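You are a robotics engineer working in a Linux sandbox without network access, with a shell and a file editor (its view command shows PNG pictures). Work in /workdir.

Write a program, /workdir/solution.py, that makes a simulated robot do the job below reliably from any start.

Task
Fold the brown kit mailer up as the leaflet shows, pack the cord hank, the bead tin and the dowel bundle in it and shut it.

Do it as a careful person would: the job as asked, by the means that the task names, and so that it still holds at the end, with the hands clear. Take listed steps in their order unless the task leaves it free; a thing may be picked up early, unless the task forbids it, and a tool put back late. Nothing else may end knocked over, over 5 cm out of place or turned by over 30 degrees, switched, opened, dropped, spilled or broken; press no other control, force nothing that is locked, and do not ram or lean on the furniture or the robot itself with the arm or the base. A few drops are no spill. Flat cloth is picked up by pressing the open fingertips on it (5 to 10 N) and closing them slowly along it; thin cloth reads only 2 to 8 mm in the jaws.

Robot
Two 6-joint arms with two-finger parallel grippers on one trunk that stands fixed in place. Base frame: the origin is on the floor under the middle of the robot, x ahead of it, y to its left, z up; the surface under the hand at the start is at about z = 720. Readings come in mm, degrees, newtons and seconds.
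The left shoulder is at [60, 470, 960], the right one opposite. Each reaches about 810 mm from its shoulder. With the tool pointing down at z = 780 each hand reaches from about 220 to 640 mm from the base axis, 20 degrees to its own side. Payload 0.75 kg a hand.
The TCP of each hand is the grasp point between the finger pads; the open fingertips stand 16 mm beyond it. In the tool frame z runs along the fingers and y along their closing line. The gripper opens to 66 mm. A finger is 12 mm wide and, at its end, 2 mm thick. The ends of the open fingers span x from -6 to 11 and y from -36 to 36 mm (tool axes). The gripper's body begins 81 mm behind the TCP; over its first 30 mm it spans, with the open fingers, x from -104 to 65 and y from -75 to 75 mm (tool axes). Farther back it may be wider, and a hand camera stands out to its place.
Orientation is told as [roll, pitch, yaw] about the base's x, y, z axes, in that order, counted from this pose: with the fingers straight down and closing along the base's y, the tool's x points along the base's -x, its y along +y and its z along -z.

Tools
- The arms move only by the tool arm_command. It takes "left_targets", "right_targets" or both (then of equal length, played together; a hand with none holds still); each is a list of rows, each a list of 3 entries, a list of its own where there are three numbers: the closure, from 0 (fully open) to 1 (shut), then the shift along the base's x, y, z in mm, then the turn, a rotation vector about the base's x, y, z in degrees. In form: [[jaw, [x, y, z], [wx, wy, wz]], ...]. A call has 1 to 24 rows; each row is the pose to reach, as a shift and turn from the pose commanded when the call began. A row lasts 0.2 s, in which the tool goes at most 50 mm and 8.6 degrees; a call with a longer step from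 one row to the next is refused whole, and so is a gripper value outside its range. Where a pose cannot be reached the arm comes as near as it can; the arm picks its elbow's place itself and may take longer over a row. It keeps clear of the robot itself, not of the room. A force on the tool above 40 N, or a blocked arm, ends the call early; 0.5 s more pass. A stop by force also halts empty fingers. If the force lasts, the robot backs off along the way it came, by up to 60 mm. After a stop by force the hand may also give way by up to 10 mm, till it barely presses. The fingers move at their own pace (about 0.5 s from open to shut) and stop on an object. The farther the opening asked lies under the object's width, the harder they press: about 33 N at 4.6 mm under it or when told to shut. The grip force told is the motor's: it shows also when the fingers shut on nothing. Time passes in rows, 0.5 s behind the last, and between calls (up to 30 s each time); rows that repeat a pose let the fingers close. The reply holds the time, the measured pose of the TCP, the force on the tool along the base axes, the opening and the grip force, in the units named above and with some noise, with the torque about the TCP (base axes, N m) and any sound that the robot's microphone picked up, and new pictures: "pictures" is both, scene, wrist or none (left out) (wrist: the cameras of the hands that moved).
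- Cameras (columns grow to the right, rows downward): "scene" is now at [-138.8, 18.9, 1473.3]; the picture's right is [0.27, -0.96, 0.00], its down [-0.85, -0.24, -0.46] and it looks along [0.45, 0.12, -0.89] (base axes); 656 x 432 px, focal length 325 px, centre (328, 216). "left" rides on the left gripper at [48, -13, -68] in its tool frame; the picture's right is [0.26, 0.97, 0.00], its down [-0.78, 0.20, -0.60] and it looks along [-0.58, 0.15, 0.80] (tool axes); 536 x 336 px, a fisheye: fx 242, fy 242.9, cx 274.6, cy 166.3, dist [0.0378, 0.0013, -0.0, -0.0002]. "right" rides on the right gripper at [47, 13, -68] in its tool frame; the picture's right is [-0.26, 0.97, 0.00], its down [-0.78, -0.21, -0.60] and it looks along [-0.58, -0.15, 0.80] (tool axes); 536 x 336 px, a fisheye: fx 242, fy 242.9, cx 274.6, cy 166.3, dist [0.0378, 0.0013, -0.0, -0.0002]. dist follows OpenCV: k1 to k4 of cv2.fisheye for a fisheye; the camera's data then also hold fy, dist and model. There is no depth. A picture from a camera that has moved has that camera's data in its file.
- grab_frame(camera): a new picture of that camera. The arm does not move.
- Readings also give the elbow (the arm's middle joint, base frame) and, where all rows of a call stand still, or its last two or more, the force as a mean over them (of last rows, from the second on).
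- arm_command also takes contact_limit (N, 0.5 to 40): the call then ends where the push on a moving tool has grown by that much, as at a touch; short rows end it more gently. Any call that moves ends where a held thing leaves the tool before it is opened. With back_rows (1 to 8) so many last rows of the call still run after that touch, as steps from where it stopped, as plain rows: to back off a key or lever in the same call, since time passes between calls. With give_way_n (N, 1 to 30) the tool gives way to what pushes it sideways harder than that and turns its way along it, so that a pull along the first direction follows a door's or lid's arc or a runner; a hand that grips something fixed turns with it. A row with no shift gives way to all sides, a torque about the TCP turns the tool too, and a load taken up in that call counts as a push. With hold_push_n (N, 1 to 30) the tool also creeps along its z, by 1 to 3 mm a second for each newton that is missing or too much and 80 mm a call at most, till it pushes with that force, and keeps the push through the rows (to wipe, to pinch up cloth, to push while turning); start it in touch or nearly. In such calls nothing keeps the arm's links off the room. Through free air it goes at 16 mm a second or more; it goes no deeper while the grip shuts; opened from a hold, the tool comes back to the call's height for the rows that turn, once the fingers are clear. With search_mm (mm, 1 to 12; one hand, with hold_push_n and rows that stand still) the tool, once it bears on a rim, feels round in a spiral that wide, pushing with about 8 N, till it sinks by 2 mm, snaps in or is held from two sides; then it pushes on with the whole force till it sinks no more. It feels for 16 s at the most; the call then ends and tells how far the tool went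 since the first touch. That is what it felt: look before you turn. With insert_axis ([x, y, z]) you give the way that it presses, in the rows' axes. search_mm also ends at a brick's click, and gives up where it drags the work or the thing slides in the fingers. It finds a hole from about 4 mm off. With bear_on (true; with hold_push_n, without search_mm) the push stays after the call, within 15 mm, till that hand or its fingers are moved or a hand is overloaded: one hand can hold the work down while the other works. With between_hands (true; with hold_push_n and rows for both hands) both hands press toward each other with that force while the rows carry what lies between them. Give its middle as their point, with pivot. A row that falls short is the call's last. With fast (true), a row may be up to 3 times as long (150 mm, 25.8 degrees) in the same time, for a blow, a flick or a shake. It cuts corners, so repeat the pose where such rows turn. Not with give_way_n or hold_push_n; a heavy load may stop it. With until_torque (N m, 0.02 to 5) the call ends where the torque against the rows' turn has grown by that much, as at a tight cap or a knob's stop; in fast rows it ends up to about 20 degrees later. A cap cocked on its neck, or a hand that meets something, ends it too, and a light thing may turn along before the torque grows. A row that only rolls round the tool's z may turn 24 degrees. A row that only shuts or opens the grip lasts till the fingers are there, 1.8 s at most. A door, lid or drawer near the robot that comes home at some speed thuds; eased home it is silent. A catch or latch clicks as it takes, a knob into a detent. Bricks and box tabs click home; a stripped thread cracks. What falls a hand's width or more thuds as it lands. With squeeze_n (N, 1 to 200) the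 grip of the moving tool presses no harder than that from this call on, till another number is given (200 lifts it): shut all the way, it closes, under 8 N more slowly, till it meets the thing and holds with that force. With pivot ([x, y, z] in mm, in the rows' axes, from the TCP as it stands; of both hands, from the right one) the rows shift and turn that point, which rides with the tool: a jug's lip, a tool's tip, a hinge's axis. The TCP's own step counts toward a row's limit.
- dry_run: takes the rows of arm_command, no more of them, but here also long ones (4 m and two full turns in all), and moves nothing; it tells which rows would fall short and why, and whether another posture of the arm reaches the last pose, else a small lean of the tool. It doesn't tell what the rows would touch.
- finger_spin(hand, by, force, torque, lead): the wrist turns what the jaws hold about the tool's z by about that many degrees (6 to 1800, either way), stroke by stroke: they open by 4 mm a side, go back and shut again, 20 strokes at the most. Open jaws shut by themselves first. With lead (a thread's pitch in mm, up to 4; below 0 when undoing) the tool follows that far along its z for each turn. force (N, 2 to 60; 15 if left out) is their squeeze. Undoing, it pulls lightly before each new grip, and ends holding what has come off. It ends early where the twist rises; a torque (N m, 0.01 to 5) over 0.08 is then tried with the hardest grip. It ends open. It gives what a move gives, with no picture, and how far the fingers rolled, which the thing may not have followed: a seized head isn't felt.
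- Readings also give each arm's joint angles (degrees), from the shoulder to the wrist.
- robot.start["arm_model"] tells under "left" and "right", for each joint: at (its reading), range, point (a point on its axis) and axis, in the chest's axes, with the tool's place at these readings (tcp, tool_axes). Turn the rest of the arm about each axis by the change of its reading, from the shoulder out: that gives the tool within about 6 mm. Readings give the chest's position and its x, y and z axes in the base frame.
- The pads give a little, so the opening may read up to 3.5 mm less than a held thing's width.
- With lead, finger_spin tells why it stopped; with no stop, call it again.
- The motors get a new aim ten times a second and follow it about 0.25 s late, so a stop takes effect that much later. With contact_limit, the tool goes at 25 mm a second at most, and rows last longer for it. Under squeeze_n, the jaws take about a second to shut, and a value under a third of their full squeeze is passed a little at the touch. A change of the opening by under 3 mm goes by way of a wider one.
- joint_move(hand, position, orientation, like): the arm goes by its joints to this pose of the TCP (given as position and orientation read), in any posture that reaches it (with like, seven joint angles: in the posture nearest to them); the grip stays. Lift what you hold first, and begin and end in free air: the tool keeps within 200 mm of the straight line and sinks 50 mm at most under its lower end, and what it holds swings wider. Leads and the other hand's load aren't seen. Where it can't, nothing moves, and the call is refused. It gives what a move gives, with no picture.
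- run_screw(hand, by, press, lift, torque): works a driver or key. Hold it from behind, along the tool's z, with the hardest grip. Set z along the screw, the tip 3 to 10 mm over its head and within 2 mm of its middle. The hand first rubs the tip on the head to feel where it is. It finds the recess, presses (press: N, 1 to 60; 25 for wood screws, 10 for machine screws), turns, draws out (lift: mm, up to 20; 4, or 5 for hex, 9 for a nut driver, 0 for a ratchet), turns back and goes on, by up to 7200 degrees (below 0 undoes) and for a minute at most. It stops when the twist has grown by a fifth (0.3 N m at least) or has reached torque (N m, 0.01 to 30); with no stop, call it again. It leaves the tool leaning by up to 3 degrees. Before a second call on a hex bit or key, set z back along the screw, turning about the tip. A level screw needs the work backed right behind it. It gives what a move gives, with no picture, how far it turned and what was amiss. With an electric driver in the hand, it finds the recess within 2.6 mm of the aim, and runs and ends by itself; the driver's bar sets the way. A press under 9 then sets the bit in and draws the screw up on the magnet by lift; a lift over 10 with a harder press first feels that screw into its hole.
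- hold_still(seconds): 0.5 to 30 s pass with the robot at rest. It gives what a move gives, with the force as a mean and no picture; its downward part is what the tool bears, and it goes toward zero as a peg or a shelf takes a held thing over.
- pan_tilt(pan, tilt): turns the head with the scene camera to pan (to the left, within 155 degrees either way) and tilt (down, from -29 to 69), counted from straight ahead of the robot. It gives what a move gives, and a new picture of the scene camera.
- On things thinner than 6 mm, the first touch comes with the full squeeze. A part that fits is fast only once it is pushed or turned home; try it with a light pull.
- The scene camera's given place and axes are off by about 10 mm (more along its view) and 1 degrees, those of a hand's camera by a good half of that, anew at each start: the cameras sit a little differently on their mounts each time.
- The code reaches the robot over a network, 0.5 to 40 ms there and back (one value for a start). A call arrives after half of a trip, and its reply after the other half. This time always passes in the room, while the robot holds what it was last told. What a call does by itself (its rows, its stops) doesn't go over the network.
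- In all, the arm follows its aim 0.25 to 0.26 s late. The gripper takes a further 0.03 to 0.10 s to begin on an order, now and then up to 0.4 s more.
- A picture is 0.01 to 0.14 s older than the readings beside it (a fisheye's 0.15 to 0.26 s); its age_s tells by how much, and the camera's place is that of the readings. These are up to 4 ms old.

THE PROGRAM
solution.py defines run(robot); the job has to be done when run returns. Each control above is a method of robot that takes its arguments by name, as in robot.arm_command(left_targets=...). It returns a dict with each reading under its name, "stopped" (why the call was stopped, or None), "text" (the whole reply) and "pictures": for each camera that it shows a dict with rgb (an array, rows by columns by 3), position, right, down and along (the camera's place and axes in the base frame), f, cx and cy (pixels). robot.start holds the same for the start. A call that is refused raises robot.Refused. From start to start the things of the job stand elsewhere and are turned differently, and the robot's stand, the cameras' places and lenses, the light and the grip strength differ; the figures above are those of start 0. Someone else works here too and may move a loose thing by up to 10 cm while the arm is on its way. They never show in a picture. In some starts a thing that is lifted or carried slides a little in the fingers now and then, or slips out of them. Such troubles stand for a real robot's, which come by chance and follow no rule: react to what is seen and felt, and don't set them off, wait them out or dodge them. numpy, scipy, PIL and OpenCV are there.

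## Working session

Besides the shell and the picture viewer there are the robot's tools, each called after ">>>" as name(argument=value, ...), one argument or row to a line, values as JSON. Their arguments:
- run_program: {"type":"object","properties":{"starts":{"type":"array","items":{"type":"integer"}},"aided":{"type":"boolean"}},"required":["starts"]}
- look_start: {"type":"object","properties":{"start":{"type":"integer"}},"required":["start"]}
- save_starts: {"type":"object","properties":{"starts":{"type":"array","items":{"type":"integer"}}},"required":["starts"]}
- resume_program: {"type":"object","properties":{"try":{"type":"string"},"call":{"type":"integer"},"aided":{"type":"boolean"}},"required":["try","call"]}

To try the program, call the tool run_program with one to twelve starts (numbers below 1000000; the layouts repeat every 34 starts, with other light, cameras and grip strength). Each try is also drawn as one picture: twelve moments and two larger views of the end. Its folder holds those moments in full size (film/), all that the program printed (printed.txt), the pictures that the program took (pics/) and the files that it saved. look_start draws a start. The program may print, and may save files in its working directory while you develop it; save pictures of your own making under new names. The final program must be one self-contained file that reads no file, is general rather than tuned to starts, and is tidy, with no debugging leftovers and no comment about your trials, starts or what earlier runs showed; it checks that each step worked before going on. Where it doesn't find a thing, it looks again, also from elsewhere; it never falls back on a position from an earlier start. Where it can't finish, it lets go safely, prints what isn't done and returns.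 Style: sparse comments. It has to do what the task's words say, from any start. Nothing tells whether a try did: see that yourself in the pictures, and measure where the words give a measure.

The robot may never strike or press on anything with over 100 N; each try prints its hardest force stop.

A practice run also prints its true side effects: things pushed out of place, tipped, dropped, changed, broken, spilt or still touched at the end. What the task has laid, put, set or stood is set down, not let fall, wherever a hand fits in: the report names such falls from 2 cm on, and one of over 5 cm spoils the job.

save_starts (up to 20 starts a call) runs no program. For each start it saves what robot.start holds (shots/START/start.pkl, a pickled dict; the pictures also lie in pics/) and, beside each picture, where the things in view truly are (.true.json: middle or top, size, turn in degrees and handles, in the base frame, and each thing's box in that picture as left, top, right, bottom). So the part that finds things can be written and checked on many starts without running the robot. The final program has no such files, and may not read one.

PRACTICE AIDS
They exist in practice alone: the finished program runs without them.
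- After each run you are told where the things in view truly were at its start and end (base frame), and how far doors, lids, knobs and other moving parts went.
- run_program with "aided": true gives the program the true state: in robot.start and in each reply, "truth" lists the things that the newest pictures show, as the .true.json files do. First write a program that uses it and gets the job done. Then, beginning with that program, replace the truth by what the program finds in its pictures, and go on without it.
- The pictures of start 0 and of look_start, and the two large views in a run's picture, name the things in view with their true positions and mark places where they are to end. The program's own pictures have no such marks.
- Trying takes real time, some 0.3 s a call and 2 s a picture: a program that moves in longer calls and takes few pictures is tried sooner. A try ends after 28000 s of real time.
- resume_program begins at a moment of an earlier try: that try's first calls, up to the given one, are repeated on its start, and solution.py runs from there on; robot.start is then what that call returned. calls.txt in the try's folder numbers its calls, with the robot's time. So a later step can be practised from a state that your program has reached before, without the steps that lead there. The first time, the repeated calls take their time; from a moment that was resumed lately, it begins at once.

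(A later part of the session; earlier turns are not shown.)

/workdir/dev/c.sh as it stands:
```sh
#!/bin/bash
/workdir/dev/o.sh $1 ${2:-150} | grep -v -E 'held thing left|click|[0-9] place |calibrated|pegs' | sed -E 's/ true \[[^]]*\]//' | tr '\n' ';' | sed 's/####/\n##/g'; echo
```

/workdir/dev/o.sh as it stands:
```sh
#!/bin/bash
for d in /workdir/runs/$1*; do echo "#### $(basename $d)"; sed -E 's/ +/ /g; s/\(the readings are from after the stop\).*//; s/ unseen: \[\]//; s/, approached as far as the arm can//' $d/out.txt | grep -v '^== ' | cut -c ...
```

>>> run_program(
  starts=[1,2,3,5,6,8,10,12],
  aided=true,
)

```text
start 1: the program ran to its end; ended at 234 s after 88 calls; force stops 0; side effects: none; picture: runs/081_start1/film.png
truly, at the start (base frame, mm): brown kit mailer middle [379.0, -1.0, 721.0], turned -58.0 degrees; cord hank middle [491.0, 312.0, 730.0], turned -153.0 degrees; brown kit mailer inside top [382.0, 1.0, 723.0], turned -58.0 degrees; bead tin middle [321.0, 296.0, 730.0], turned -82.0 degrees; dowel bundle middle [547.0, -303.0, 728.0], turned 34.0 degrees; brown kit mailer left back ear middle [388.0, 139.0, 721.0], turned to 0.0 degrees (shut 90.0, open 0.0); brown kit mailer left inner wall middle [280.0, 157.0, 721.0], turned to 0.0 degrees (shut 90.0, open 0.0); brown kit mailer left wall top middle [297.0, 130.0, 721.0], turned to 0.0 degrees (shut 90.0, open 0.0); brown kit mailer front wall middle [309.0, -45.0, 721.0], turned to 0.0 degrees (shut 90.0, open 0.0); brown kit mailer left lid wing middle [464.0, 174.0, 721.0], turned to 0.0 degrees (shut 90.0, open 0.0); brown kit mailer left outer wall middle [314.0, 103.0, 721.0], turned to -0.0 degrees (shut 90.0, open 0.0); brown kit mailer right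 front ear middle [370.0, -140.0, 721.0], turned to -0.0 degrees (shut 90.0, open 0.0); brown kit mailer left front ear middle [249.0, 52.0, 721.0], turned to -0.0 degrees (shut 90.0, open 0.0); brown kit mailer back wall middle [449.0, 43.0, 721.0], turned to -0.0 degrees (shut 90.0, open 0.0); brown kit mailer right outer wall middle [444.0, -105.0, 721.0], turned to -0.0 degrees (shut 90.0, open 0.0); brown kit mailer lid middle [518.0, 87.0, 721.0], turned to -0.0 degrees (shut 90.0, open 0.0)
truly, at the end (base frame, mm): brown kit mailer middle [354.0, -3.0, 722.0], turned -84.0 degrees; cord hank middle [491.0, 312.0, 730.0], turned -153.0 degrees; brown kit mailer inside top [358.0, -3.0, 723.0], turned -84.0 degrees; bead tin middle [321.0, 296.0, 730.0], turned -82.0 degrees; dowel bundle middle [547.0, -303.0, 728.0], turned 34.0 degrees; brown kit mailer right front ear middle [285.0, -125.0, 722.0], turned to 0.0 degrees (shut 90.0, open 0.0); brown kit mailer left front ear middle [260.0, 101.0, 722.0], turned to 0.0 degrees (shut 90.0, open 0.0); brown kit mailer right wall top middle [370.0, -157.0, 722.0], turned to -0.1 degrees (shut 90.0, open 0.0); brown kit mailer right outer wall middle [367.0, -125.0, 722.0], turned to 0.0 degrees (shut 90.0, open 0.0); brown kit mailer right inner wall middle [373.0, -189.0, 722.0], turned to 0.1 degrees (shut 90.0, open 0.0); brown kit mailer left wall top middle [337.0, 151.0, 722.0], turned to -0.2 degrees (shut 90.0, open 0.0); brown kit mailer left outer wall middle [341.0, 118.0, 722.0], turned to 0.1 degrees (shut 90.0, open 0.0); brown kit mailer left inner wall middle [334.0, 182.0, 722.0], turned to 0.2 degrees (shut 90.0, open 0.0); brown kit mailer front wall middle [271.0, -12.0, 722.0], turned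 to 0.1 degrees (shut 90.0, open 0.0); brown kit mailer right back ear middle [447.0, -108.0, 722.0], turned to 0.0 degrees (shut 90.0, open 0.0); brown kit mailer left back ear middle [423.0, 118.0, 722.0], turned to 0.1 degrees (shut 90.0, open 0.0)
truly, parts that move: brown kit mailer left back ear turns from 90 (shut) to 0 (open) degrees: 0 at the start, 0 to 0.1 on the way, 0.1 at the end; brown kit mailer left inner wall turns from 90 (shut) to 0 (open) degrees: 0 at the start, 0 to 0.5 on the way, 0.2 at the end; brown kit mailer left wall top turns from 90 (shut) to 0 (open) degrees: 0 at the start, -0.4 to 0 on the way, -0.2 at the end; brown kit mailer front wall turns from 90 (shut) to 0 (open) degrees: 0 at the start, 0 to 0.1 on the way, 0.1 at the end; brown kit mailer left lid wing turns from 90 (shut) to 0 (open) degrees: 0 at the start, 0 to 0.2 on the way, 0.2 at the end; brown kit mailer left outer wall turns from 90 (shut) to 0 (open) degrees: -0 at the start, -0 to 0.1 on the way, 0.1 at the end; brown kit mailer right front ear turns from 90 (shut) to 0 (open) degrees: -0 at the start, -0 to -0 on the way, 0 at the end; brown kit mailer left front ear turns from 90 (shut) to 0 (open) degrees: -0 at the start, -0 to -0 on the way, 0 at the end

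start 2: the program ran to its end; ended at 1236 s after 517 calls; force stops 0; side effects: none; picture: runs/081_start2/film.png
truly, at the start (base frame, mm): brown kit mailer middle [353.0, -34.0, 721.0], turned -76.0 degrees; cord hank middle [417.0, 266.0, 730.0], turned -65.0 degrees; brown kit mailer inside top [356.0, -33.0, 723.0], turned -76.0 degrees; bead tin middle [543.0, 184.0, 730.0], turned -7.0 degrees; dowel bundle middle [525.0, -220.0, 728.0], turned 12.0 degrees; brown kit mailer front wall middle [272.0, -54.0, 721.0], turned to 0.0 degrees (shut 90.0, open 0.0); brown kit mailer right outer wall middle [382.0, -153.0, 721.0], turned to -0.0 degrees (shut 90.0, open 0.0); brown kit mailer right front ear middle [301.0, -164.0, 721.0], turned to -0.0 degrees (shut 90.0, open 0.0); brown kit mailer right wall top middle [390.0, -185.0, 721.0], turned to 0.0 degrees (shut 90.0, open 0.0); brown kit mailer back wall middle [433.0, -14.0, 721.0], turned to -0.0 degrees (shut 90.0, open 0.0); brown kit mailer right back ear middle [459.0, -125.0, 721.0], turned to 0.0 degrees (shut 90.0, open 0.0); brown kit mailer right inner wall middle [398.0, -215.0, 721.0], turned to 0.0 degrees (shut 90.0, open 0.0); brown kit mailer left front ear middle [246.0, 56.0, 721.0], turned to -0.0 degrees (shut 90.0, open 0.0); brown kit mailer left outer wall middle [323.0, 84.0, 721.0], turned to -0.0 degrees (shut 90.0, open 0.0); brown kit mailer left back ear middle [404.0, 96.0, 721.0], turned to 0.0 degrees (shut 90.0, open 0.0); brown kit mailer lid middle [512.0, 5.0, 721.0], turned to -0.0 degrees (shut 90.0, open 0.0)
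truly, at the end (base frame, mm): brown kit mailer middle [331.0, -42.0, 721.0], turned -53.0 degrees; cord hank middle [342.0, -6.0, 733.0], turned -52.0 degrees; brown kit mailer inside top [334.0, -39.0, 723.0], turned -53.0 degrees; bead tin middle [375.0, -65.0, 733.0], turned 49.0 degrees; dowel bundle middle [319.0, -51.0, 731.0], turned 127.0 degrees; brown kit mailer left lid wing middle [306.0, 69.0, 832.0], turned to 3.4 degrees (shut 90.0, open 0.0); brown kit mailer right lid wing middle [433.0, -94.0, 832.0], turned to -2.1 degrees (shut 90.0, open 0.0); brown kit mailer right wall top middle [386.0, -113.0, 780.0], turned to 84.6 degrees (shut 90.0, open 0.0); brown kit mailer left wall top middle [276.0, 30.0, 780.0], turned to 86.8 degrees (shut 90.0, open 0.0); brown kit mailer right front ear middle [359.0, -134.0, 752.0], turned to 89.7 degrees (shut 90.0, open 0.0); brown kit mailer left front ear middle [250.0, 10.0, 752.0], turned to 89.5 degrees (shut 90.0, open 0.0); brown kit mailer right outer wall middle [388.0, -116.0, 751.0], turned to 89.5 degrees (shut 90.0, open 0.0); brown kit mailer tuck flap middle [347.0, -30.0, 888.0], turned to 76.3 degrees (shut 90.0, open 0.0); brown kit mailer right inner wall middle [383.0, -110.0, 752.0], turned to 94.7 degrees (shut 90.0, open 0.0); brown kit mailer left outer wall middle [274.0, 33.0, 751.0], turned to 89.5 degrees (shut 90.0, open 0.0); brown kit mailer left inner wall middle [279.0, 27.0, 751.0], turned to 92.4 degrees (shut 90.0, open 0.0)
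truly, parts that move: brown kit mailer front wall turns from 90 (shut) to 0 (open) degrees: 0 at the start, 0 to 141.9 on the way, 83.7 at the end; brown kit mailer right outer wall turns from 90 (shut) to 0 (open) degrees: -0 at the start, -0.7 to 91 on the way, 89.5 at the end; brown kit mailer right front ear turns from 90 (shut) to 0 (open) degrees: -0 at the start, -13.4 to 154.9 on the way, 89.7 at the end; brown kit mailer right wall top turns from 90 (shut) to 0 (open) degrees: 0 at the start, -0.5 to 92.9 on the way, 84.6 at the end; brown kit mailer back wall turns from 90 (shut) to 0 (open) degrees: -0 at the start, -0.1 to 96.3 on the way, 91.3 at the end; brown kit mailer right back ear turns from 90 (shut) to 0 (open) degrees: 0 at the start, -17.6 to 141.8 on the way, 89.5 at the end; brown kit mailer right inner wall turns from 90 (shut) to 0 (open) degrees: 0 at the start, 0 to 109.3 on the way, 94.7 at the end; brown kit mailer left front ear turns from 90 (shut) to 0 (open) degrees: -0 at the start, -11.4 to 153.4 on the way, 89.5 at the end

start 3: the program ran to its end; ended at 1030 s after 412 calls; force stops 0; side effects: none; picture: runs/081_start3/film.png
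truly, at the start (base frame, mm): brown kit mailer middle [308.0, 97.0, 721.0], turned -78.0 degrees; cord hank middle [514.0, 314.0, 730.0], turned -18.0 degrees; brown kit mailer inside top [312.0, 98.0, 723.0], turned -78.0 degrees; bead tin middle [319.0, 347.0, 730.0], turned 48.0 degrees; dowel bundle middle [378.0, -204.0, 728.0], turned -136.0 degrees; brown kit mailer right front ear middle [252.0, -31.0, 721.0], turned to -0.0 degrees (shut 90.0, open 0.0); brown kit mailer right outer wall middle [333.0, -23.0, 721.0], turned to -0.0 degrees (shut 90.0, open 0.0); brown kit mailer right wall top middle [340.0, -55.0, 721.0], turned to 0.0 degrees (shut 90.0, open 0.0); brown kit mailer right inner wall middle [347.0, -86.0, 721.0], turned to 0.0 degrees (shut 90.0, open 0.0); brown kit mailer front wall middle [227.0, 80.0, 721.0], turned to 0.0 degrees (shut 90.0, open 0.0); brown kit mailer right back ear middle [412.0, 2.0, 721.0], turned to 0.0 degrees (shut 90.0, open 0.0); brown kit mailer left lid wing middle [449.0, 232.0, 721.0], turned to 0.0 degrees (shut 90.0, open 0.0); green cord peg middle [492.0, 468.0, 730.0], turned -90.0 degrees; yellow cord peg middle [327.0, 417.0, 730.0], turned -90.0 degrees; brown kit mailer back wall middle [390.0, 114.0, 721.0], turned to -0.0 degrees (shut 90.0, open 0.0); brown kit mailer left back ear middle [365.0, 225.0, 721.0], turned to 0.0 degrees (shut 90.0, open 0.0)
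truly, at the end (base frame, mm): brown kit mailer middle [315.0, -12.0, 721.0], turned -49.0 degrees; cord hank middle [323.0, 21.0, 733.0], turned -47.0 degrees; brown kit mailer inside top [318.0, -9.0, 723.0], turned -49.0 degrees; bead tin middle [361.0, -33.0, 733.0], turned 27.0 degrees; dowel bundle middle [305.0, -27.0, 731.0], turned -48.0 degrees; brown kit mailer left lid wing middle [284.0, 98.0, 832.0], turned to 2.6 degrees (shut 90.0, open 0.0); brown kit mailer right lid wing middle [421.0, -56.0, 833.0], turned to -1.7 degrees (shut 90.0, open 0.0); brown kit mailer left wall top middle [255.0, 56.0, 780.0], turned to 87.6 degrees (shut 90.0, open 0.0); brown kit mailer right wall top middle [374.0, -80.0, 780.0], turned to 88.7 degrees (shut 90.0, open 0.0); brown kit mailer right front ear middle [349.0, -102.0, 751.0], turned to 89.5 degrees (shut 90.0, open 0.0); brown kit mailer left outer wall middle [253.0, 59.0, 751.0], turned to 89.5 degrees (shut 90.0, open 0.0); brown kit mailer right outer wall middle [376.0, -82.0, 751.0], turned to 89.5 degrees (shut 90.0, open 0.0); brown kit mailer left inner wall middle [258.0, 53.0, 751.0], turned to 91.7 degrees (shut 90.0, open 0.0); brown kit mailer tuck flap middle [332.0, 3.0, 888.0], turned to 77.1 degrees (shut 90.0, open 0.0); brown kit mailer right inner wall middle [372.0, -77.0, 751.0], turned to 90.5 degrees (shut 90.0, open 0.0); brown kit mailer lid middle [352.0, 21.0, 832.0], turned to 1.5 degrees (shut 90.0, open 0.0)
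truly, parts that move: brown kit mailer right front ear turns from 90 (shut) to 0 (open) degrees: -0 at the start, -22.3 to 153.4 on the way, 89.5 at the end; brown kit mailer right outer wall turns from 90 (shut) to 0 (open) degrees: -0 at the start, -0 to 90.6 on the way, 89.5 at the end; brown kit mailer right wall top turns from 90 (shut) to 0 (open) degrees: 0 at the start, -0.5 to 97.7 on the way, 88.7 at the end; brown kit mailer right inner wall turns from 90 (shut) to 0 (open) degrees: 0 at the start, 0 to 109.8 on the way, 90.5 at the end; brown kit mailer front wall turns from 90 (shut) to 0 (open) degrees: 0 at the start, 0 to 145.8 on the way, 84 at the end; brown kit mailer right back ear turns from 90 (shut) to 0 (open) degrees: 0 at the start, -17.4 to 149 on the way, 89.5 at the end; brown kit mailer left lid wing turns from 90 (shut) to 0 (open) degrees: 0 at the start, -2.8 to 2.8 on the way, 2.6 at the end; brown kit mailer back wall turns from 90 (shut) to 0 (open) degrees: -0 at the start, -0 to 96.4 on the way, 91.3 at the end

start 5: the program ran to its end; ended at 1073 s after 422 calls; force stops 0; side effects: none; picture: runs/081_start5/film.png
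truly, at the start (base frame, mm): brown kit mailer middle [306.0, 39.0, 721.0], turned -92.0 degrees; cord hank middle [303.0, 325.0, 730.0], turned 0.0 degrees; brown kit mailer inside top [310.0, 39.0, 723.0], turned -92.0 degrees; bead tin middle [531.0, 259.0, 730.0], turned -143.0 degrees; dowel bundle middle [461.0, -281.0, 728.0], turned -86.0 degrees; brown kit mailer left inner wall middle [314.0, 226.0, 721.0], turned to 0.0 degrees (shut 90.0, open 0.0); brown kit mailer left wall top middle [312.0, 194.0, 721.0], turned to 0.0 degrees (shut 90.0, open 0.0); brown kit mailer left outer wall middle [311.0, 161.0, 721.0], turned to -0.0 degrees (shut 90.0, open 0.0); brown kit mailer left back ear middle [392.0, 149.0, 721.0], turned to 0.0 degrees (shut 90.0, open 0.0); brown kit mailer left front ear middle [229.0, 156.0, 721.0], turned to -0.0 degrees (shut 90.0, open 0.0); brown kit mailer right outer wall middle [301.0, -83.0, 721.0], turned to -0.0 degrees (shut 90.0, open 0.0); brown kit mailer right wall top middle [299.0, -116.0, 721.0], turned to 0.0 degrees (shut 90.0, open 0.0); brown kit mailer right front ear middle [219.0, -71.0, 721.0], turned to -0.0 degrees (shut 90.0, open 0.0); brown kit mailer left lid wing middle [475.0, 135.0, 721.0], turned to 0.0 degrees (shut 90.0, open 0.0); brown kit mailer right inner wall middle [298.0, -147.0, 721.0], turned to 0.0 degrees (shut 90.0, open 0.0); yellow cord peg middle [377.0, 417.0, 730.0], turned -90.0 degrees
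truly, at the end (base frame, mm): brown kit mailer middle [332.0, 19.0, 721.0], turned -50.0 degrees; cord hank middle [340.0, 54.0, 733.0], turned -50.0 degrees; brown kit mailer inside top [336.0, 21.0, 723.0], turned -50.0 degrees; bead tin middle [375.0, -1.0, 733.0], turned -105.0 degrees; dowel bundle middle [321.0, 6.0, 731.0], turned 131.0 degrees; brown kit mailer right lid wing middle [437.0, -28.0, 833.0], turned to -1.7 degrees (shut 90.0, open 0.0); brown kit mailer left lid wing middle [305.0, 130.0, 832.0], turned to 1.2 degrees (shut 90.0, open 0.0); brown kit mailer right wall top middle [390.0, -50.0, 780.0], turned to 87.8 degrees (shut 90.0, open 0.0); brown kit mailer left wall top middle [275.0, 88.0, 780.0], turned to 87.9 degrees (shut 90.0, open 0.0); brown kit mailer right front ear middle [365.0, -71.0, 751.0], turned to 89.6 degrees (shut 90.0, open 0.0); brown kit mailer left front ear middle [250.0, 67.0, 751.0], turned to 89.4 degrees (shut 90.0, open 0.0); brown kit mailer tuck flap middle [350.0, 33.0, 889.0], turned to 76.2 degrees (shut 90.0, open 0.0); brown kit mailer right outer wall middle [392.0, -53.0, 751.0], turned to 89.5 degrees (shut 90.0, open 0.0); brown kit mailer right inner wall middle [388.0, -48.0, 751.0], turned to 91.5 degrees (shut 90.0, open 0.0); brown kit mailer left outer wall middle [273.0, 91.0, 751.0], turned to 89.5 degrees (shut 90.0, open 0.0); brown kit mailer left inner wall middle [277.0, 85.0, 751.0], turned to 91.4 degrees (shut 90.0, open 0.0)
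truly, parts that move: brown kit mailer left inner wall turns from 90 (shut) to 0 (open) degrees: 0 at the start, 0 to 109.9 on the way, 91.4 at the end; brown kit mailer left wall top turns from 90 (shut) to 0 (open) degrees: 0 at the start, -0.7 to 97.3 on the way, 87.9 at the end; brown kit mailer left outer wall turns from 90 (shut) to 0 (open) degrees: -0 at the start, -0.7 to 90.6 on the way, 89.5 at the end; brown kit mailer left back ear turns from 90 (shut) to 0 (open) degrees: 0 at the start, -17.4 to 144 on the way, 89.5 at the end; brown kit mailer left front ear turns from 90 (shut) to 0 (open) degrees: -0 at the start, -17.5 to 149.4 on the way, 89.4 at the end; brown kit mailer right outer wall turns from 90 (shut) to 0 (open) degrees: -0 at the start, -9.3 to 90.7 on the way, 89.5 at the end; brown kit mailer right wall top turns from 90 (shut) to 0 (open) degrees: 0 at the start, -0.4 to 97.2 on the way, 87.8 at the end; brown kit mailer right front ear turns from 90 (shut) to 0 (open) degrees: -0 at the start, -19.1 to 153.6 on the way, 89.6 at the end

start 6: the program ran to its end; ended at 1162 s after 446 calls; force stops 0; side effects: none; picture: runs/081_start6/film.png
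truly, at the start (base frame, mm): brown kit mailer middle [314.0, -36.0, 721.0], turned -109.0 degrees; cord hank middle [506.0, 164.0, 730.0], turned 173.0 degrees; brown kit mailer inside top [318.0, -38.0, 723.0], turned -109.0 degrees; bead tin middle [449.0, 292.0, 730.0], turned 12.0 degrees; dowel bundle middle [495.0, -322.0, 728.0], turned 64.0 degrees; brown kit mailer right back ear middle [353.0, -171.0, 721.0], turned to 0.0 degrees (shut 90.0, open 0.0); brown kit mailer right lid wing middle [435.0, -189.0, 721.0], turned to 0.0 degrees (shut 90.0, open 0.0); brown kit mailer left wall top middle [365.0, 110.0, 721.0], turned to 0.0 degrees (shut 90.0, open 0.0); brown kit mailer left outer wall middle [355.0, 79.0, 721.0], turned to -0.0 degrees (shut 90.0, open 0.0); brown kit mailer left front ear middle [275.0, 98.0, 721.0], turned to -0.0 degrees (shut 90.0, open 0.0); brown kit mailer left inner wall middle [376.0, 140.0, 721.0], turned to 0.0 degrees (shut 90.0, open 0.0); brown kit mailer right outer wall middle [273.0, -152.0, 721.0], turned to -0.0 degrees (shut 90.0, open 0.0); brown kit mailer right wall top middle [262.0, -182.0, 721.0], turned to 0.0 degrees (shut 90.0, open 0.0); brown kit mailer back wall middle [392.0, -64.0, 721.0], turned to -0.0 degrees (shut 90.0, open 0.0); brown kit mailer right inner wall middle [252.0, -212.0, 721.0], turned to 0.0 degrees (shut 90.0, open 0.0); brown kit mailer lid middle [469.0, -91.0, 721.0], turned to -0.0 degrees (shut 90.0, open 0.0)
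truly, at the end (base frame, mm): brown kit mailer middle [331.0, -39.0, 721.0], turned -61.0 degrees; cord hank middle [345.0, -4.0, 733.0], turned 120.0 degrees; brown kit mailer inside top [335.0, -38.0, 723.0], turned -61.0 degrees; bead tin middle [367.0, -67.0, 733.0], turned -19.0 degrees; dowel bundle middle [318.0, -51.0, 731.0], turned 119.0 degrees; brown kit mailer right lid wing middle [426.0, -105.0, 833.0], turned to -2.1 degrees (shut 90.0, open 0.0); brown kit mailer left lid wing middle [325.0, 75.0, 832.0], turned to 2.0 degrees (shut 90.0, open 0.0); brown kit mailer right wall top middle [375.0, -119.0, 780.0], turned to 89.1 degrees (shut 90.0, open 0.0); brown kit mailer left wall top middle [288.0, 40.0, 780.0], turned to 89.5 degrees (shut 90.0, open 0.0); brown kit mailer right front ear middle [346.0, -134.0, 751.0], turned to 89.4 degrees (shut 90.0, open 0.0); brown kit mailer left front ear middle [259.0, 23.0, 751.0], turned to 89.4 degrees (shut 90.0, open 0.0); brown kit mailer tuck flap middle [351.0, -29.0, 889.0], turned to 76.6 degrees (shut 90.0, open 0.0); brown kit mailer right outer wall middle [377.0, -121.0, 751.0], turned to 89.5 degrees (shut 90.0, open 0.0); brown kit mailer right inner wall middle [373.0, -115.0, 751.0], turned to 90.2 degrees (shut 90.0, open 0.0); brown kit mailer left outer wall middle [286.0, 42.0, 751.0], turned to 89.5 degrees (shut 90.0, open 0.0); brown kit mailer left inner wall middle [290.0, 36.0, 751.0], turned to 89.8 degrees (shut 90.0, open 0.0)
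truly, parts that move: brown kit mailer right back ear turns from 90 (shut) to 0 (open) degrees: 0 at the start, -20.1 to 145.5 on the way, 89.5 at the end; brown kit mailer right lid wing turns from 90 (shut) to 0 (open) degrees: 0 at the start, -18.8 to 40.8 on the way, -2.1 at the end; brown kit mailer left wall top turns from 90 (shut) to 0 (open) degrees: 0 at the start, -0.6 to 97 on the way, 89.5 at the end; brown kit mailer left outer wall turns from 90 (shut) to 0 (open) degrees: -0 at the start, -0.1 to 90.7 on the way, 89.5 at the end; brown kit mailer left front ear turns from 90 (shut) to 0 (open) degrees: -0 at the start, -14.1 to 153.5 on the way, 89.4 at the end; brown kit mailer left inner wall turns from 90 (shut) to 0 (open) degrees: 0 at the start, 0 to 104.7 on the way, 89.8 at the end; brown kit mailer right outer wall turns from 90 (shut) to 0 (open) degrees: -0 at the start, -1.5 to 90.5 on the way, 89.5 at the end; brown kit mailer right wall top turns from 90 (shut) to 0 (open) degrees: 0 at the start, -0.6 to 97.3 on the way, 89.1 at the end

start 8: the program ran to its end; ended at 1134 s after 485 calls; force stops 0; side effects: none; picture: runs/081_start8/film.png
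truly, at the start (base frame, mm): brown kit mailer middle [310.0, -10.0, 721.0], turned -99.0 degrees; cord hank middle [454.0, 370.0, 730.0], turned -153.0 degrees; brown kit mailer inside top [314.0, -11.0, 723.0], turned -99.0 degrees; bead tin middle [410.0, 267.0, 730.0], turned 68.0 degrees; dowel bundle middle [435.0, -277.0, 728.0], turned 140.0 degrees; brown kit mailer right outer wall middle [292.0, -132.0, 721.0], turned to -0.0 degrees (shut 90.0, open 0.0); brown kit mailer right front ear middle [212.0, -111.0, 721.0], turned to -0.0 degrees (shut 90.0, open 0.0); brown kit mailer front wall middle [228.0, 2.0, 721.0], turned to 0.0 degrees (shut 90.0, open 0.0); brown kit mailer right wall top middle [287.0, -164.0, 721.0], turned to 0.0 degrees (shut 90.0, open 0.0); brown kit mailer right back ear middle [374.0, -135.0, 721.0], turned to 0.0 degrees (shut 90.0, open 0.0); brown kit mailer back wall middle [392.0, -23.0, 721.0], turned to -0.0 degrees (shut 90.0, open 0.0); brown kit mailer right inner wall middle [282.0, -195.0, 721.0], turned to 0.0 degrees (shut 90.0, open 0.0); brown kit mailer left outer wall middle [328.0, 111.0, 721.0], turned to -0.0 degrees (shut 90.0, open 0.0); brown kit mailer left front ear middle [246.0, 114.0, 721.0], turned to -0.0 degrees (shut 90.0, open 0.0); brown kit mailer right lid wing middle [458.0, -137.0, 721.0], turned to 0.0 degrees (shut 90.0, open 0.0); brown kit mailer lid middle [472.0, -35.0, 721.0], turned to -0.0 degrees (shut 90.0, open 0.0)
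truly, at the end (base frame, mm): brown kit mailer middle [324.0, -23.0, 721.0], turned -46.0 degrees; cord hank middle [330.0, 15.0, 733.0], turned 134.0 degrees; brown kit mailer inside top [326.0, -20.0, 723.0], turned -46.0 degrees; bead tin middle [368.0, -39.0, 733.0], turned 46.0 degrees; dowel bundle middle [315.0, -37.0, 731.0], turned -46.0 degrees; brown kit mailer left lid wing middle [288.0, 85.0, 832.0], turned to 3.2 degrees (shut 90.0, open 0.0); brown kit mailer right lid wing middle [432.0, -62.0, 833.0], turned to -1.9 degrees (shut 90.0, open 0.0); brown kit mailer right wall top middle [386.0, -88.0, 780.0], turned to 82.1 degrees (shut 90.0, open 0.0); brown kit mailer left wall top middle [261.0, 42.0, 780.0], turned to 87.9 degrees (shut 90.0, open 0.0); brown kit mailer right front ear middle [362.0, -111.0, 752.0], turned to 89.4 degrees (shut 90.0, open 0.0); brown kit mailer left front ear middle [237.0, 19.0, 752.0], turned to 89.5 degrees (shut 90.0, open 0.0); brown kit mailer tuck flap middle [340.0, -7.0, 889.0], turned to 75.8 degrees (shut 90.0, open 0.0); brown kit mailer right outer wall middle [388.0, -91.0, 751.0], turned to 89.6 degrees (shut 90.0, open 0.0); brown kit mailer left outer wall middle [259.0, 45.0, 751.0], turned to 89.5 degrees (shut 90.0, open 0.0); brown kit mailer right inner wall middle [383.0, -85.0, 752.0], turned to 97.1 degrees (shut 90.0, open 0.0); brown kit mailer left inner wall middle [264.0, 40.0, 751.0], turned to 91.4 degrees (shut 90.0, open 0.0)
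truly, parts that move: brown kit mailer right outer wall turns from 90 (shut) to 0 (open) degrees: -0 at the start, -1.2 to 90.9 on the way, 89.6 at the end; brown kit mailer right front ear turns from 90 (shut) to 0 (open) degrees: -0 at the start, -10.5 to 149.2 on the way, 89.4 at the end; brown kit mailer front wall turns from 90 (shut) to 0 (open) degrees: 0 at the start, 0 to 140.7 on the way, 83.7 at the end; brown kit mailer right wall top turns from 90 (shut) to 0 (open) degrees: 0 at the start, -0.5 to 92.3 on the way, 82.1 at the end; brown kit mailer right back ear turns from 90 (shut) to 0 (open) degrees: 0 at the start, -19.3 to 142.8 on the way, 89.5 at the end; brown kit mailer back wall turns from 90 (shut) to 0 (open) degrees: -0 at the start, -0 to 95.7 on the way, 91.3 at the end; brown kit mailer right inner wall turns from 90 (shut) to 0 (open) degrees: 0 at the start, 0 to 109.8 on the way, 97.1 at the end; brown kit mailer left outer wall turns from 90 (shut) to 0 (open) degrees: -0 at the start, -0.5 to 91.6 on the way, 89.5 at the end

start 10: the program ran to its end; ended at 1050 s after 428 calls; force stops 0; side effects: none; picture: runs/081_start10/film.png
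truly, at the start (base frame, mm): brown kit mailer middle [303.0, 36.0, 721.0], turned -102.0 degrees; cord hank middle [494.0, 154.0, 730.0], turned 1.0 degrees; brown kit mailer inside top [307.0, 35.0, 723.0], turned -102.0 degrees; bead tin middle [533.0, 232.0, 730.0], turned 42.0 degrees; dowel bundle middle [499.0, -254.0, 728.0], turned -25.0 degrees; brown kit mailer left wall top middle [335.0, 188.0, 721.0], turned to 0.0 degrees (shut 90.0, open 0.0); brown kit mailer left inner wall middle [342.0, 219.0, 721.0], turned to 0.0 degrees (shut 90.0, open 0.0); brown kit mailer left outer wall middle [329.0, 156.0, 721.0], turned to -0.0 degrees (shut 90.0, open 0.0); brown kit mailer left back ear middle [407.0, 130.0, 721.0], turned to 0.0 degrees (shut 90.0, open 0.0); brown kit mailer right back ear middle [359.0, -92.0, 721.0], turned to 0.0 degrees (shut 90.0, open 0.0); brown kit mailer right lid wing middle [443.0, -99.0, 721.0], turned to 0.0 degrees (shut 90.0, open 0.0); brown kit mailer left front ear middle [247.0, 164.0, 721.0], turned to -0.0 degrees (shut 90.0, open 0.0); brown kit mailer left lid wing middle [486.0, 103.0, 721.0], turned to 0.0 degrees (shut 90.0, open 0.0); brown kit mailer right inner wall middle [264.0, -146.0, 721.0], turned to 0.0 degrees (shut 90.0, open 0.0); brown kit mailer right wall top middle [271.0, -115.0, 721.0], turned to 0.0 degrees (shut 90.0, open 0.0); brown kit mailer right outer wall middle [277.0, -84.0, 721.0], turned to -0.0 degrees (shut 90.0, open 0.0)
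truly, at the end (base frame, mm): brown kit mailer middle [346.0, 13.0, 721.0], turned -62.0 degrees; cord hank middle [358.0, 48.0, 733.0], turned -61.0 degrees; brown kit mailer inside top [349.0, 15.0, 723.0], turned -62.0 degrees; bead tin middle [383.0, -15.0, 733.0], turned 87.0 degrees; dowel bundle middle [331.0, 5.0, 731.0], turned 119.0 degrees; brown kit mailer left lid wing middle [341.0, 127.0, 832.0], turned to 2.6 degrees (shut 90.0, open 0.0); brown kit mailer right lid wing middle [439.0, -55.0, 833.0], turned to -1.9 degrees (shut 90.0, open 0.0); brown kit mailer left wall top middle [304.0, 93.0, 780.0], turned to 88.1 degrees (shut 90.0, open 0.0); brown kit mailer right wall top middle [388.0, -67.0, 780.0], turned to 87.6 degrees (shut 90.0, open 0.0); brown kit mailer left front ear middle [275.0, 77.0, 751.0], turned to 89.4 degrees (shut 90.0, open 0.0); brown kit mailer right front ear middle [359.0, -82.0, 751.0], turned to 89.7 degrees (shut 90.0, open 0.0); brown kit mailer tuck flap middle [366.0, 23.0, 889.0], turned to 75.9 degrees (shut 90.0, open 0.0); brown kit mailer left outer wall middle [302.0, 96.0, 751.0], turned to 89.5 degrees (shut 90.0, open 0.0); brown kit mailer right outer wall middle [390.0, -70.0, 751.0], turned to 89.5 degrees (shut 90.0, open 0.0); brown kit mailer left inner wall middle [306.0, 89.0, 751.0], turned to 91.2 degrees (shut 90.0, open 0.0); brown kit mailer right inner wall middle [386.0, -64.0, 751.0], turned to 91.7 degrees (shut 90.0, open 0.0)
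truly, parts that move: brown kit mailer left wall top turns from 90 (shut) to 0 (open) degrees: 0 at the start, -0.5 to 93.9 on the way, 88.1 at the end; brown kit mailer left inner wall turns from 90 (shut) to 0 (open) degrees: 0 at the start, 0 to 109 on the way, 91.2 at the end; brown kit mailer left outer wall turns from 90 (shut) to 0 (open) degrees: -0 at the start, -0.4 to 91 on the way, 89.5 at the end; brown kit mailer left back ear turns from 90 (shut) to 0 (open) degrees: 0 at the start, -20 to 142.9 on the way, 89.5 at the end; brown kit mailer right back ear turns from 90 (shut) to 0 (open) degrees: 0 at the start, -20 to 141.5 on the way, 89.5 at the end; brown kit mailer right lid wing turns from 90 (shut) to 0 (open) degrees: 0 at the start, -16.2 to 36.4 on the way, -1.9 at the end; brown kit mailer left front ear turns from 90 (shut) to 0 (open) degrees: -0 at the start, -14.4 to 149.4 on the way, 89.4 at the end; brown kit mailer left lid wing turns from 90 (shut) to 0 (open) degrees: 0 at the start, -5.7 to 3.5 on the way, 2.6 at the end

start 12: the program ran to its end; ended at 1082 s after 420 calls; force stops 0; side effects: none; picture: runs/081_start12/film.png
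truly, at the start (base frame, mm): brown kit mailer middle [351.0, 23.0, 721.0], turned -99.0 degrees; cord hank middle [561.0, 195.0, 730.0], turned 16.0 degrees; brown kit mailer inside top [355.0, 23.0, 723.0], turned -99.0 degrees; bead tin middle [461.0, 411.0, 730.0], turned 26.0 degrees; dowel bundle middle [554.0, -204.0, 728.0], turned -41.0 degrees; brown kit mailer right back ear middle [413.0, -102.0, 721.0], turned to 0.0 degrees (shut 90.0, open 0.0); brown kit mailer right outer wall middle [331.0, -98.0, 721.0], turned to -0.0 degrees (shut 90.0, open 0.0); brown kit mailer right wall top middle [325.0, -130.0, 721.0], turned to 0.0 degrees (shut 90.0, open 0.0); brown kit mailer right lid wing middle [497.0, -106.0, 721.0], turned to 0.0 degrees (shut 90.0, open 0.0); brown kit mailer back wall middle [433.0, 10.0, 721.0], turned to -0.0 degrees (shut 90.0, open 0.0); brown kit mailer right inner wall middle [320.0, -161.0, 721.0], turned to 0.0 degrees (shut 90.0, open 0.0); brown kit mailer lid middle [513.0, -4.0, 721.0], turned to -0.0 degrees (shut 90.0, open 0.0); brown kit mailer right front ear middle [252.0, -76.0, 721.0], turned to -0.0 degrees (shut 90.0, open 0.0); brown kit mailer front wall middle [269.0, 37.0, 721.0], turned to 0.0 degrees (shut 90.0, open 0.0); brown kit mailer tuck flap middle [590.0, -16.0, 721.0], turned to -0.0 degrees (shut 90.0, open 0.0); brown kit mailer left back ear middle [450.0, 122.0, 721.0], turned to 0.0 degrees (shut 90.0, open 0.0)
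truly, at the end (base frame, mm): brown kit mailer middle [333.0, 1.0, 721.0], turned -45.0 degrees; cord hank middle [337.0, 41.0, 733.0], turned -45.0 degrees; brown kit mailer inside top [335.0, 4.0, 723.0], turned -45.0 degrees; bead tin middle [377.0, -14.0, 733.0], turned -11.0 degrees; dowel bundle middle [319.0, -7.0, 731.0], turned -45.0 degrees; brown kit mailer left lid wing middle [294.0, 109.0, 832.0], turned to 2.7 degrees (shut 90.0, open 0.0); brown kit mailer right lid wing middle [442.0, -35.0, 833.0], turned to -2.3 degrees (shut 90.0, open 0.0); brown kit mailer right wall top middle [397.0, -62.0, 780.0], turned to 90.0 degrees (shut 90.0, open 0.0); brown kit mailer left wall top middle [269.0, 65.0, 780.0], turned to 90.0 degrees (shut 90.0, open 0.0); brown kit mailer right front ear middle [373.0, -86.0, 751.0], turned to 89.4 degrees (shut 90.0, open 0.0); brown kit mailer left front ear middle [245.0, 41.0, 751.0], turned to 89.4 degrees (shut 90.0, open 0.0); brown kit mailer right outer wall middle [399.0, -65.0, 751.0], turned to 89.5 degrees (shut 90.0, open 0.0); brown kit mailer tuck flap middle [349.0, 17.0, 889.0], turned to 76.1 degrees (shut 90.0, open 0.0); brown kit mailer right inner wall middle [394.0, -60.0, 751.0], turned to 89.3 degrees (shut 90.0, open 0.0); brown kit mailer left outer wall middle [266.0, 67.0, 751.0], turned to 89.5 degrees (shut 90.0, open 0.0); brown kit mailer left inner wall middle [271.0, 62.0, 751.0], turned to 89.3 degrees (shut 90.0, open 0.0)
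truly, parts that move: brown kit mailer right back ear turns from 90 (shut) to 0 (open) degrees: 0 at the start, -19.4 to 146.4 on the way, 89.5 at the end; brown kit mailer right outer wall turns from 90 (shut) to 0 (open) degrees: -0 at the start, -3.5 to 90.5 on the way, 89.5 at the end; brown kit mailer right wall top turns from 90 (shut) to 0 (open) degrees: 0 at the start, -0.5 to 98.7 on the way, 90 at the end; brown kit mailer right lid wing turns from 90 (shut) to 0 (open) degrees: 0 at the start, -16.8 to 42.4 on the way, -2.3 at the end; brown kit mailer back wall turns from 90 (shut) to 0 (open) degrees: -0 at the start, -0.1 to 97.1 on the way, 91.3 at the end; brown kit mailer right inner wall turns from 90 (shut) to 0 (open) degrees: 0 at the start, 0 to 103.1 on the way, 89.3 at the end; brown kit mailer lid turns from 90 (shut) to 0 (open) degrees: -0 at the start, -2 to 8.2 on the way, 1.4 at the end; brown kit mailer right front ear turns from 90 (shut) to 0 (open) degrees: -0 at the start, -22.2 to 150.7 on the way, 89.4 at the end
```

```bash
cd /workdir; ls; wc -l src/*.py; dev/c.sh 081 | cut -c1-260 | head -150
```

```text
__pycache__
build.sh
dev
mk.py
old
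pics
runs
shots
solution.py
src
start0
tmp
  272 src/a_geom.py
  105 src/b_view.py
  171 src/c_blank.py
   79 src/c_panels.py
  209 src/c_see.py
   81 src/c_things.py
  221 src/d_bench.py
  428 src/e_fold.py
  182 src/f_pack.py
  149 src/g_job.py
 1897 total

## 081_start1; 20 search 6 bead 0.92 [-1. -2. 82.] cord 0.82 [ -2. 1. 182.] dowe 0.78 [ 3. -1. -1.]; 30 seen [373. -5. 11.] s0.80 ; 39 seen [359. -4. 6.] s0.76 ;PRINT lift the lid: a place is out of the right hand's reach; 46 seen [359. -5. 6.] s0.73 B=2(-0) L
## 081_start10; 23 search 9 bead 0.87 [ -1. 2. -42.] cord 0.76 [-2. 6. 2.] dowe 0.83 [ -2. 1. 181.]; 24 locate dowel bundle [ 496. -255. 155.] [ 499.1 -255.5 -24.7];PRINT move the dowel bundle out of the way: the dowel bundle is not in the fingers; 34 seen [30
## 081_start12; 19 search 6 bead 0.94 [ -2. 0. -26.] cord 0.79 [ 0. 4. -0.] dowe 0.82 [ -2. -0. 179.]; 20 locate dowel bundle [ 550. -202. 140.] [ 553. -200.8 -41.2]; 42 seen [348. 22. -2.] s0.92 ; 73 seen [349. 22. -1.] s0.83 B=38(34) Lid=-4(8) rW=18(18); 83 
## 081_start2; 20 search 6 bead 0.87 [-6. 2. 6.] cord 0.80 [ -8. -1. 178.] dowe 0.83 [ 3. 2. -0.]; 21 locate dowel bundle [ 533. -215. 12.] [ 528.9 -215.8 12.9]; 41 search 10 cord 0.60 [ -8. 2. 180.]; 41 locate cord hank [413. 272. 116.] [420.9 270.2 -64.1]; 6
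## 081_start3; 19 search 6 bead 0.94 [ -3. -0. -48.] cord 0.78 [ -5. -1. 181.] dowe 0.84 [ -1. 2. 180.]; 20 locate dowel bundle [ 387. -202. 44.] [ 388.9 -203.1 -136.3]; 39 seen [323. 26. 1.] s0.92 ; 71 seen [325. 27. 2.] s0.83 B=33(35) Lid=3(8) rW=18(12); 81 
## 081_start5; 19 search 6 bead 0.85 [ -1. 1. 144.] cord 0.77 [ 1. -2. 0.] dowe 0.82 [ -3. -0. 180.]; 20 locate dowel bundle [ 460. -281. 93.] [ 463.6 -284. -86.7];PRINT lift the lid: a flap slid off the right fingertip; 44 seen [307. 34. -2.] s0.82 B=3(-0) Li
## 081_start6; 25 search 12 bead 0.61 [ -0. 2. -11.] cord 0.80 [-1. 1. 1.] dowe 0.84 [-6. 3. 1.]; 26 locate dowel bundle [ 505. -326. 64.] [ 508.7 -326.5 63.5];PRINT move the dowel bundle out of the way: the dowel bundle is not in the fingers; 34 seen [326. -4
## 081_start8; 21 search 6 bead 0.93 [ 3. 1. -68.] cord 0.87 [ 4. 2. 181.] dowe 0.91 [-2. -1. 0.]; 22 locate dowel bundle [ 431. -282. 140.] [ 436.2 -281.8 139.7]; 33 locate bead tin [413. 262. 0.] [411.2 262.2 67.7]; 54 seen [311. -15. -1.] s0.92 ;PRINT lift 
```

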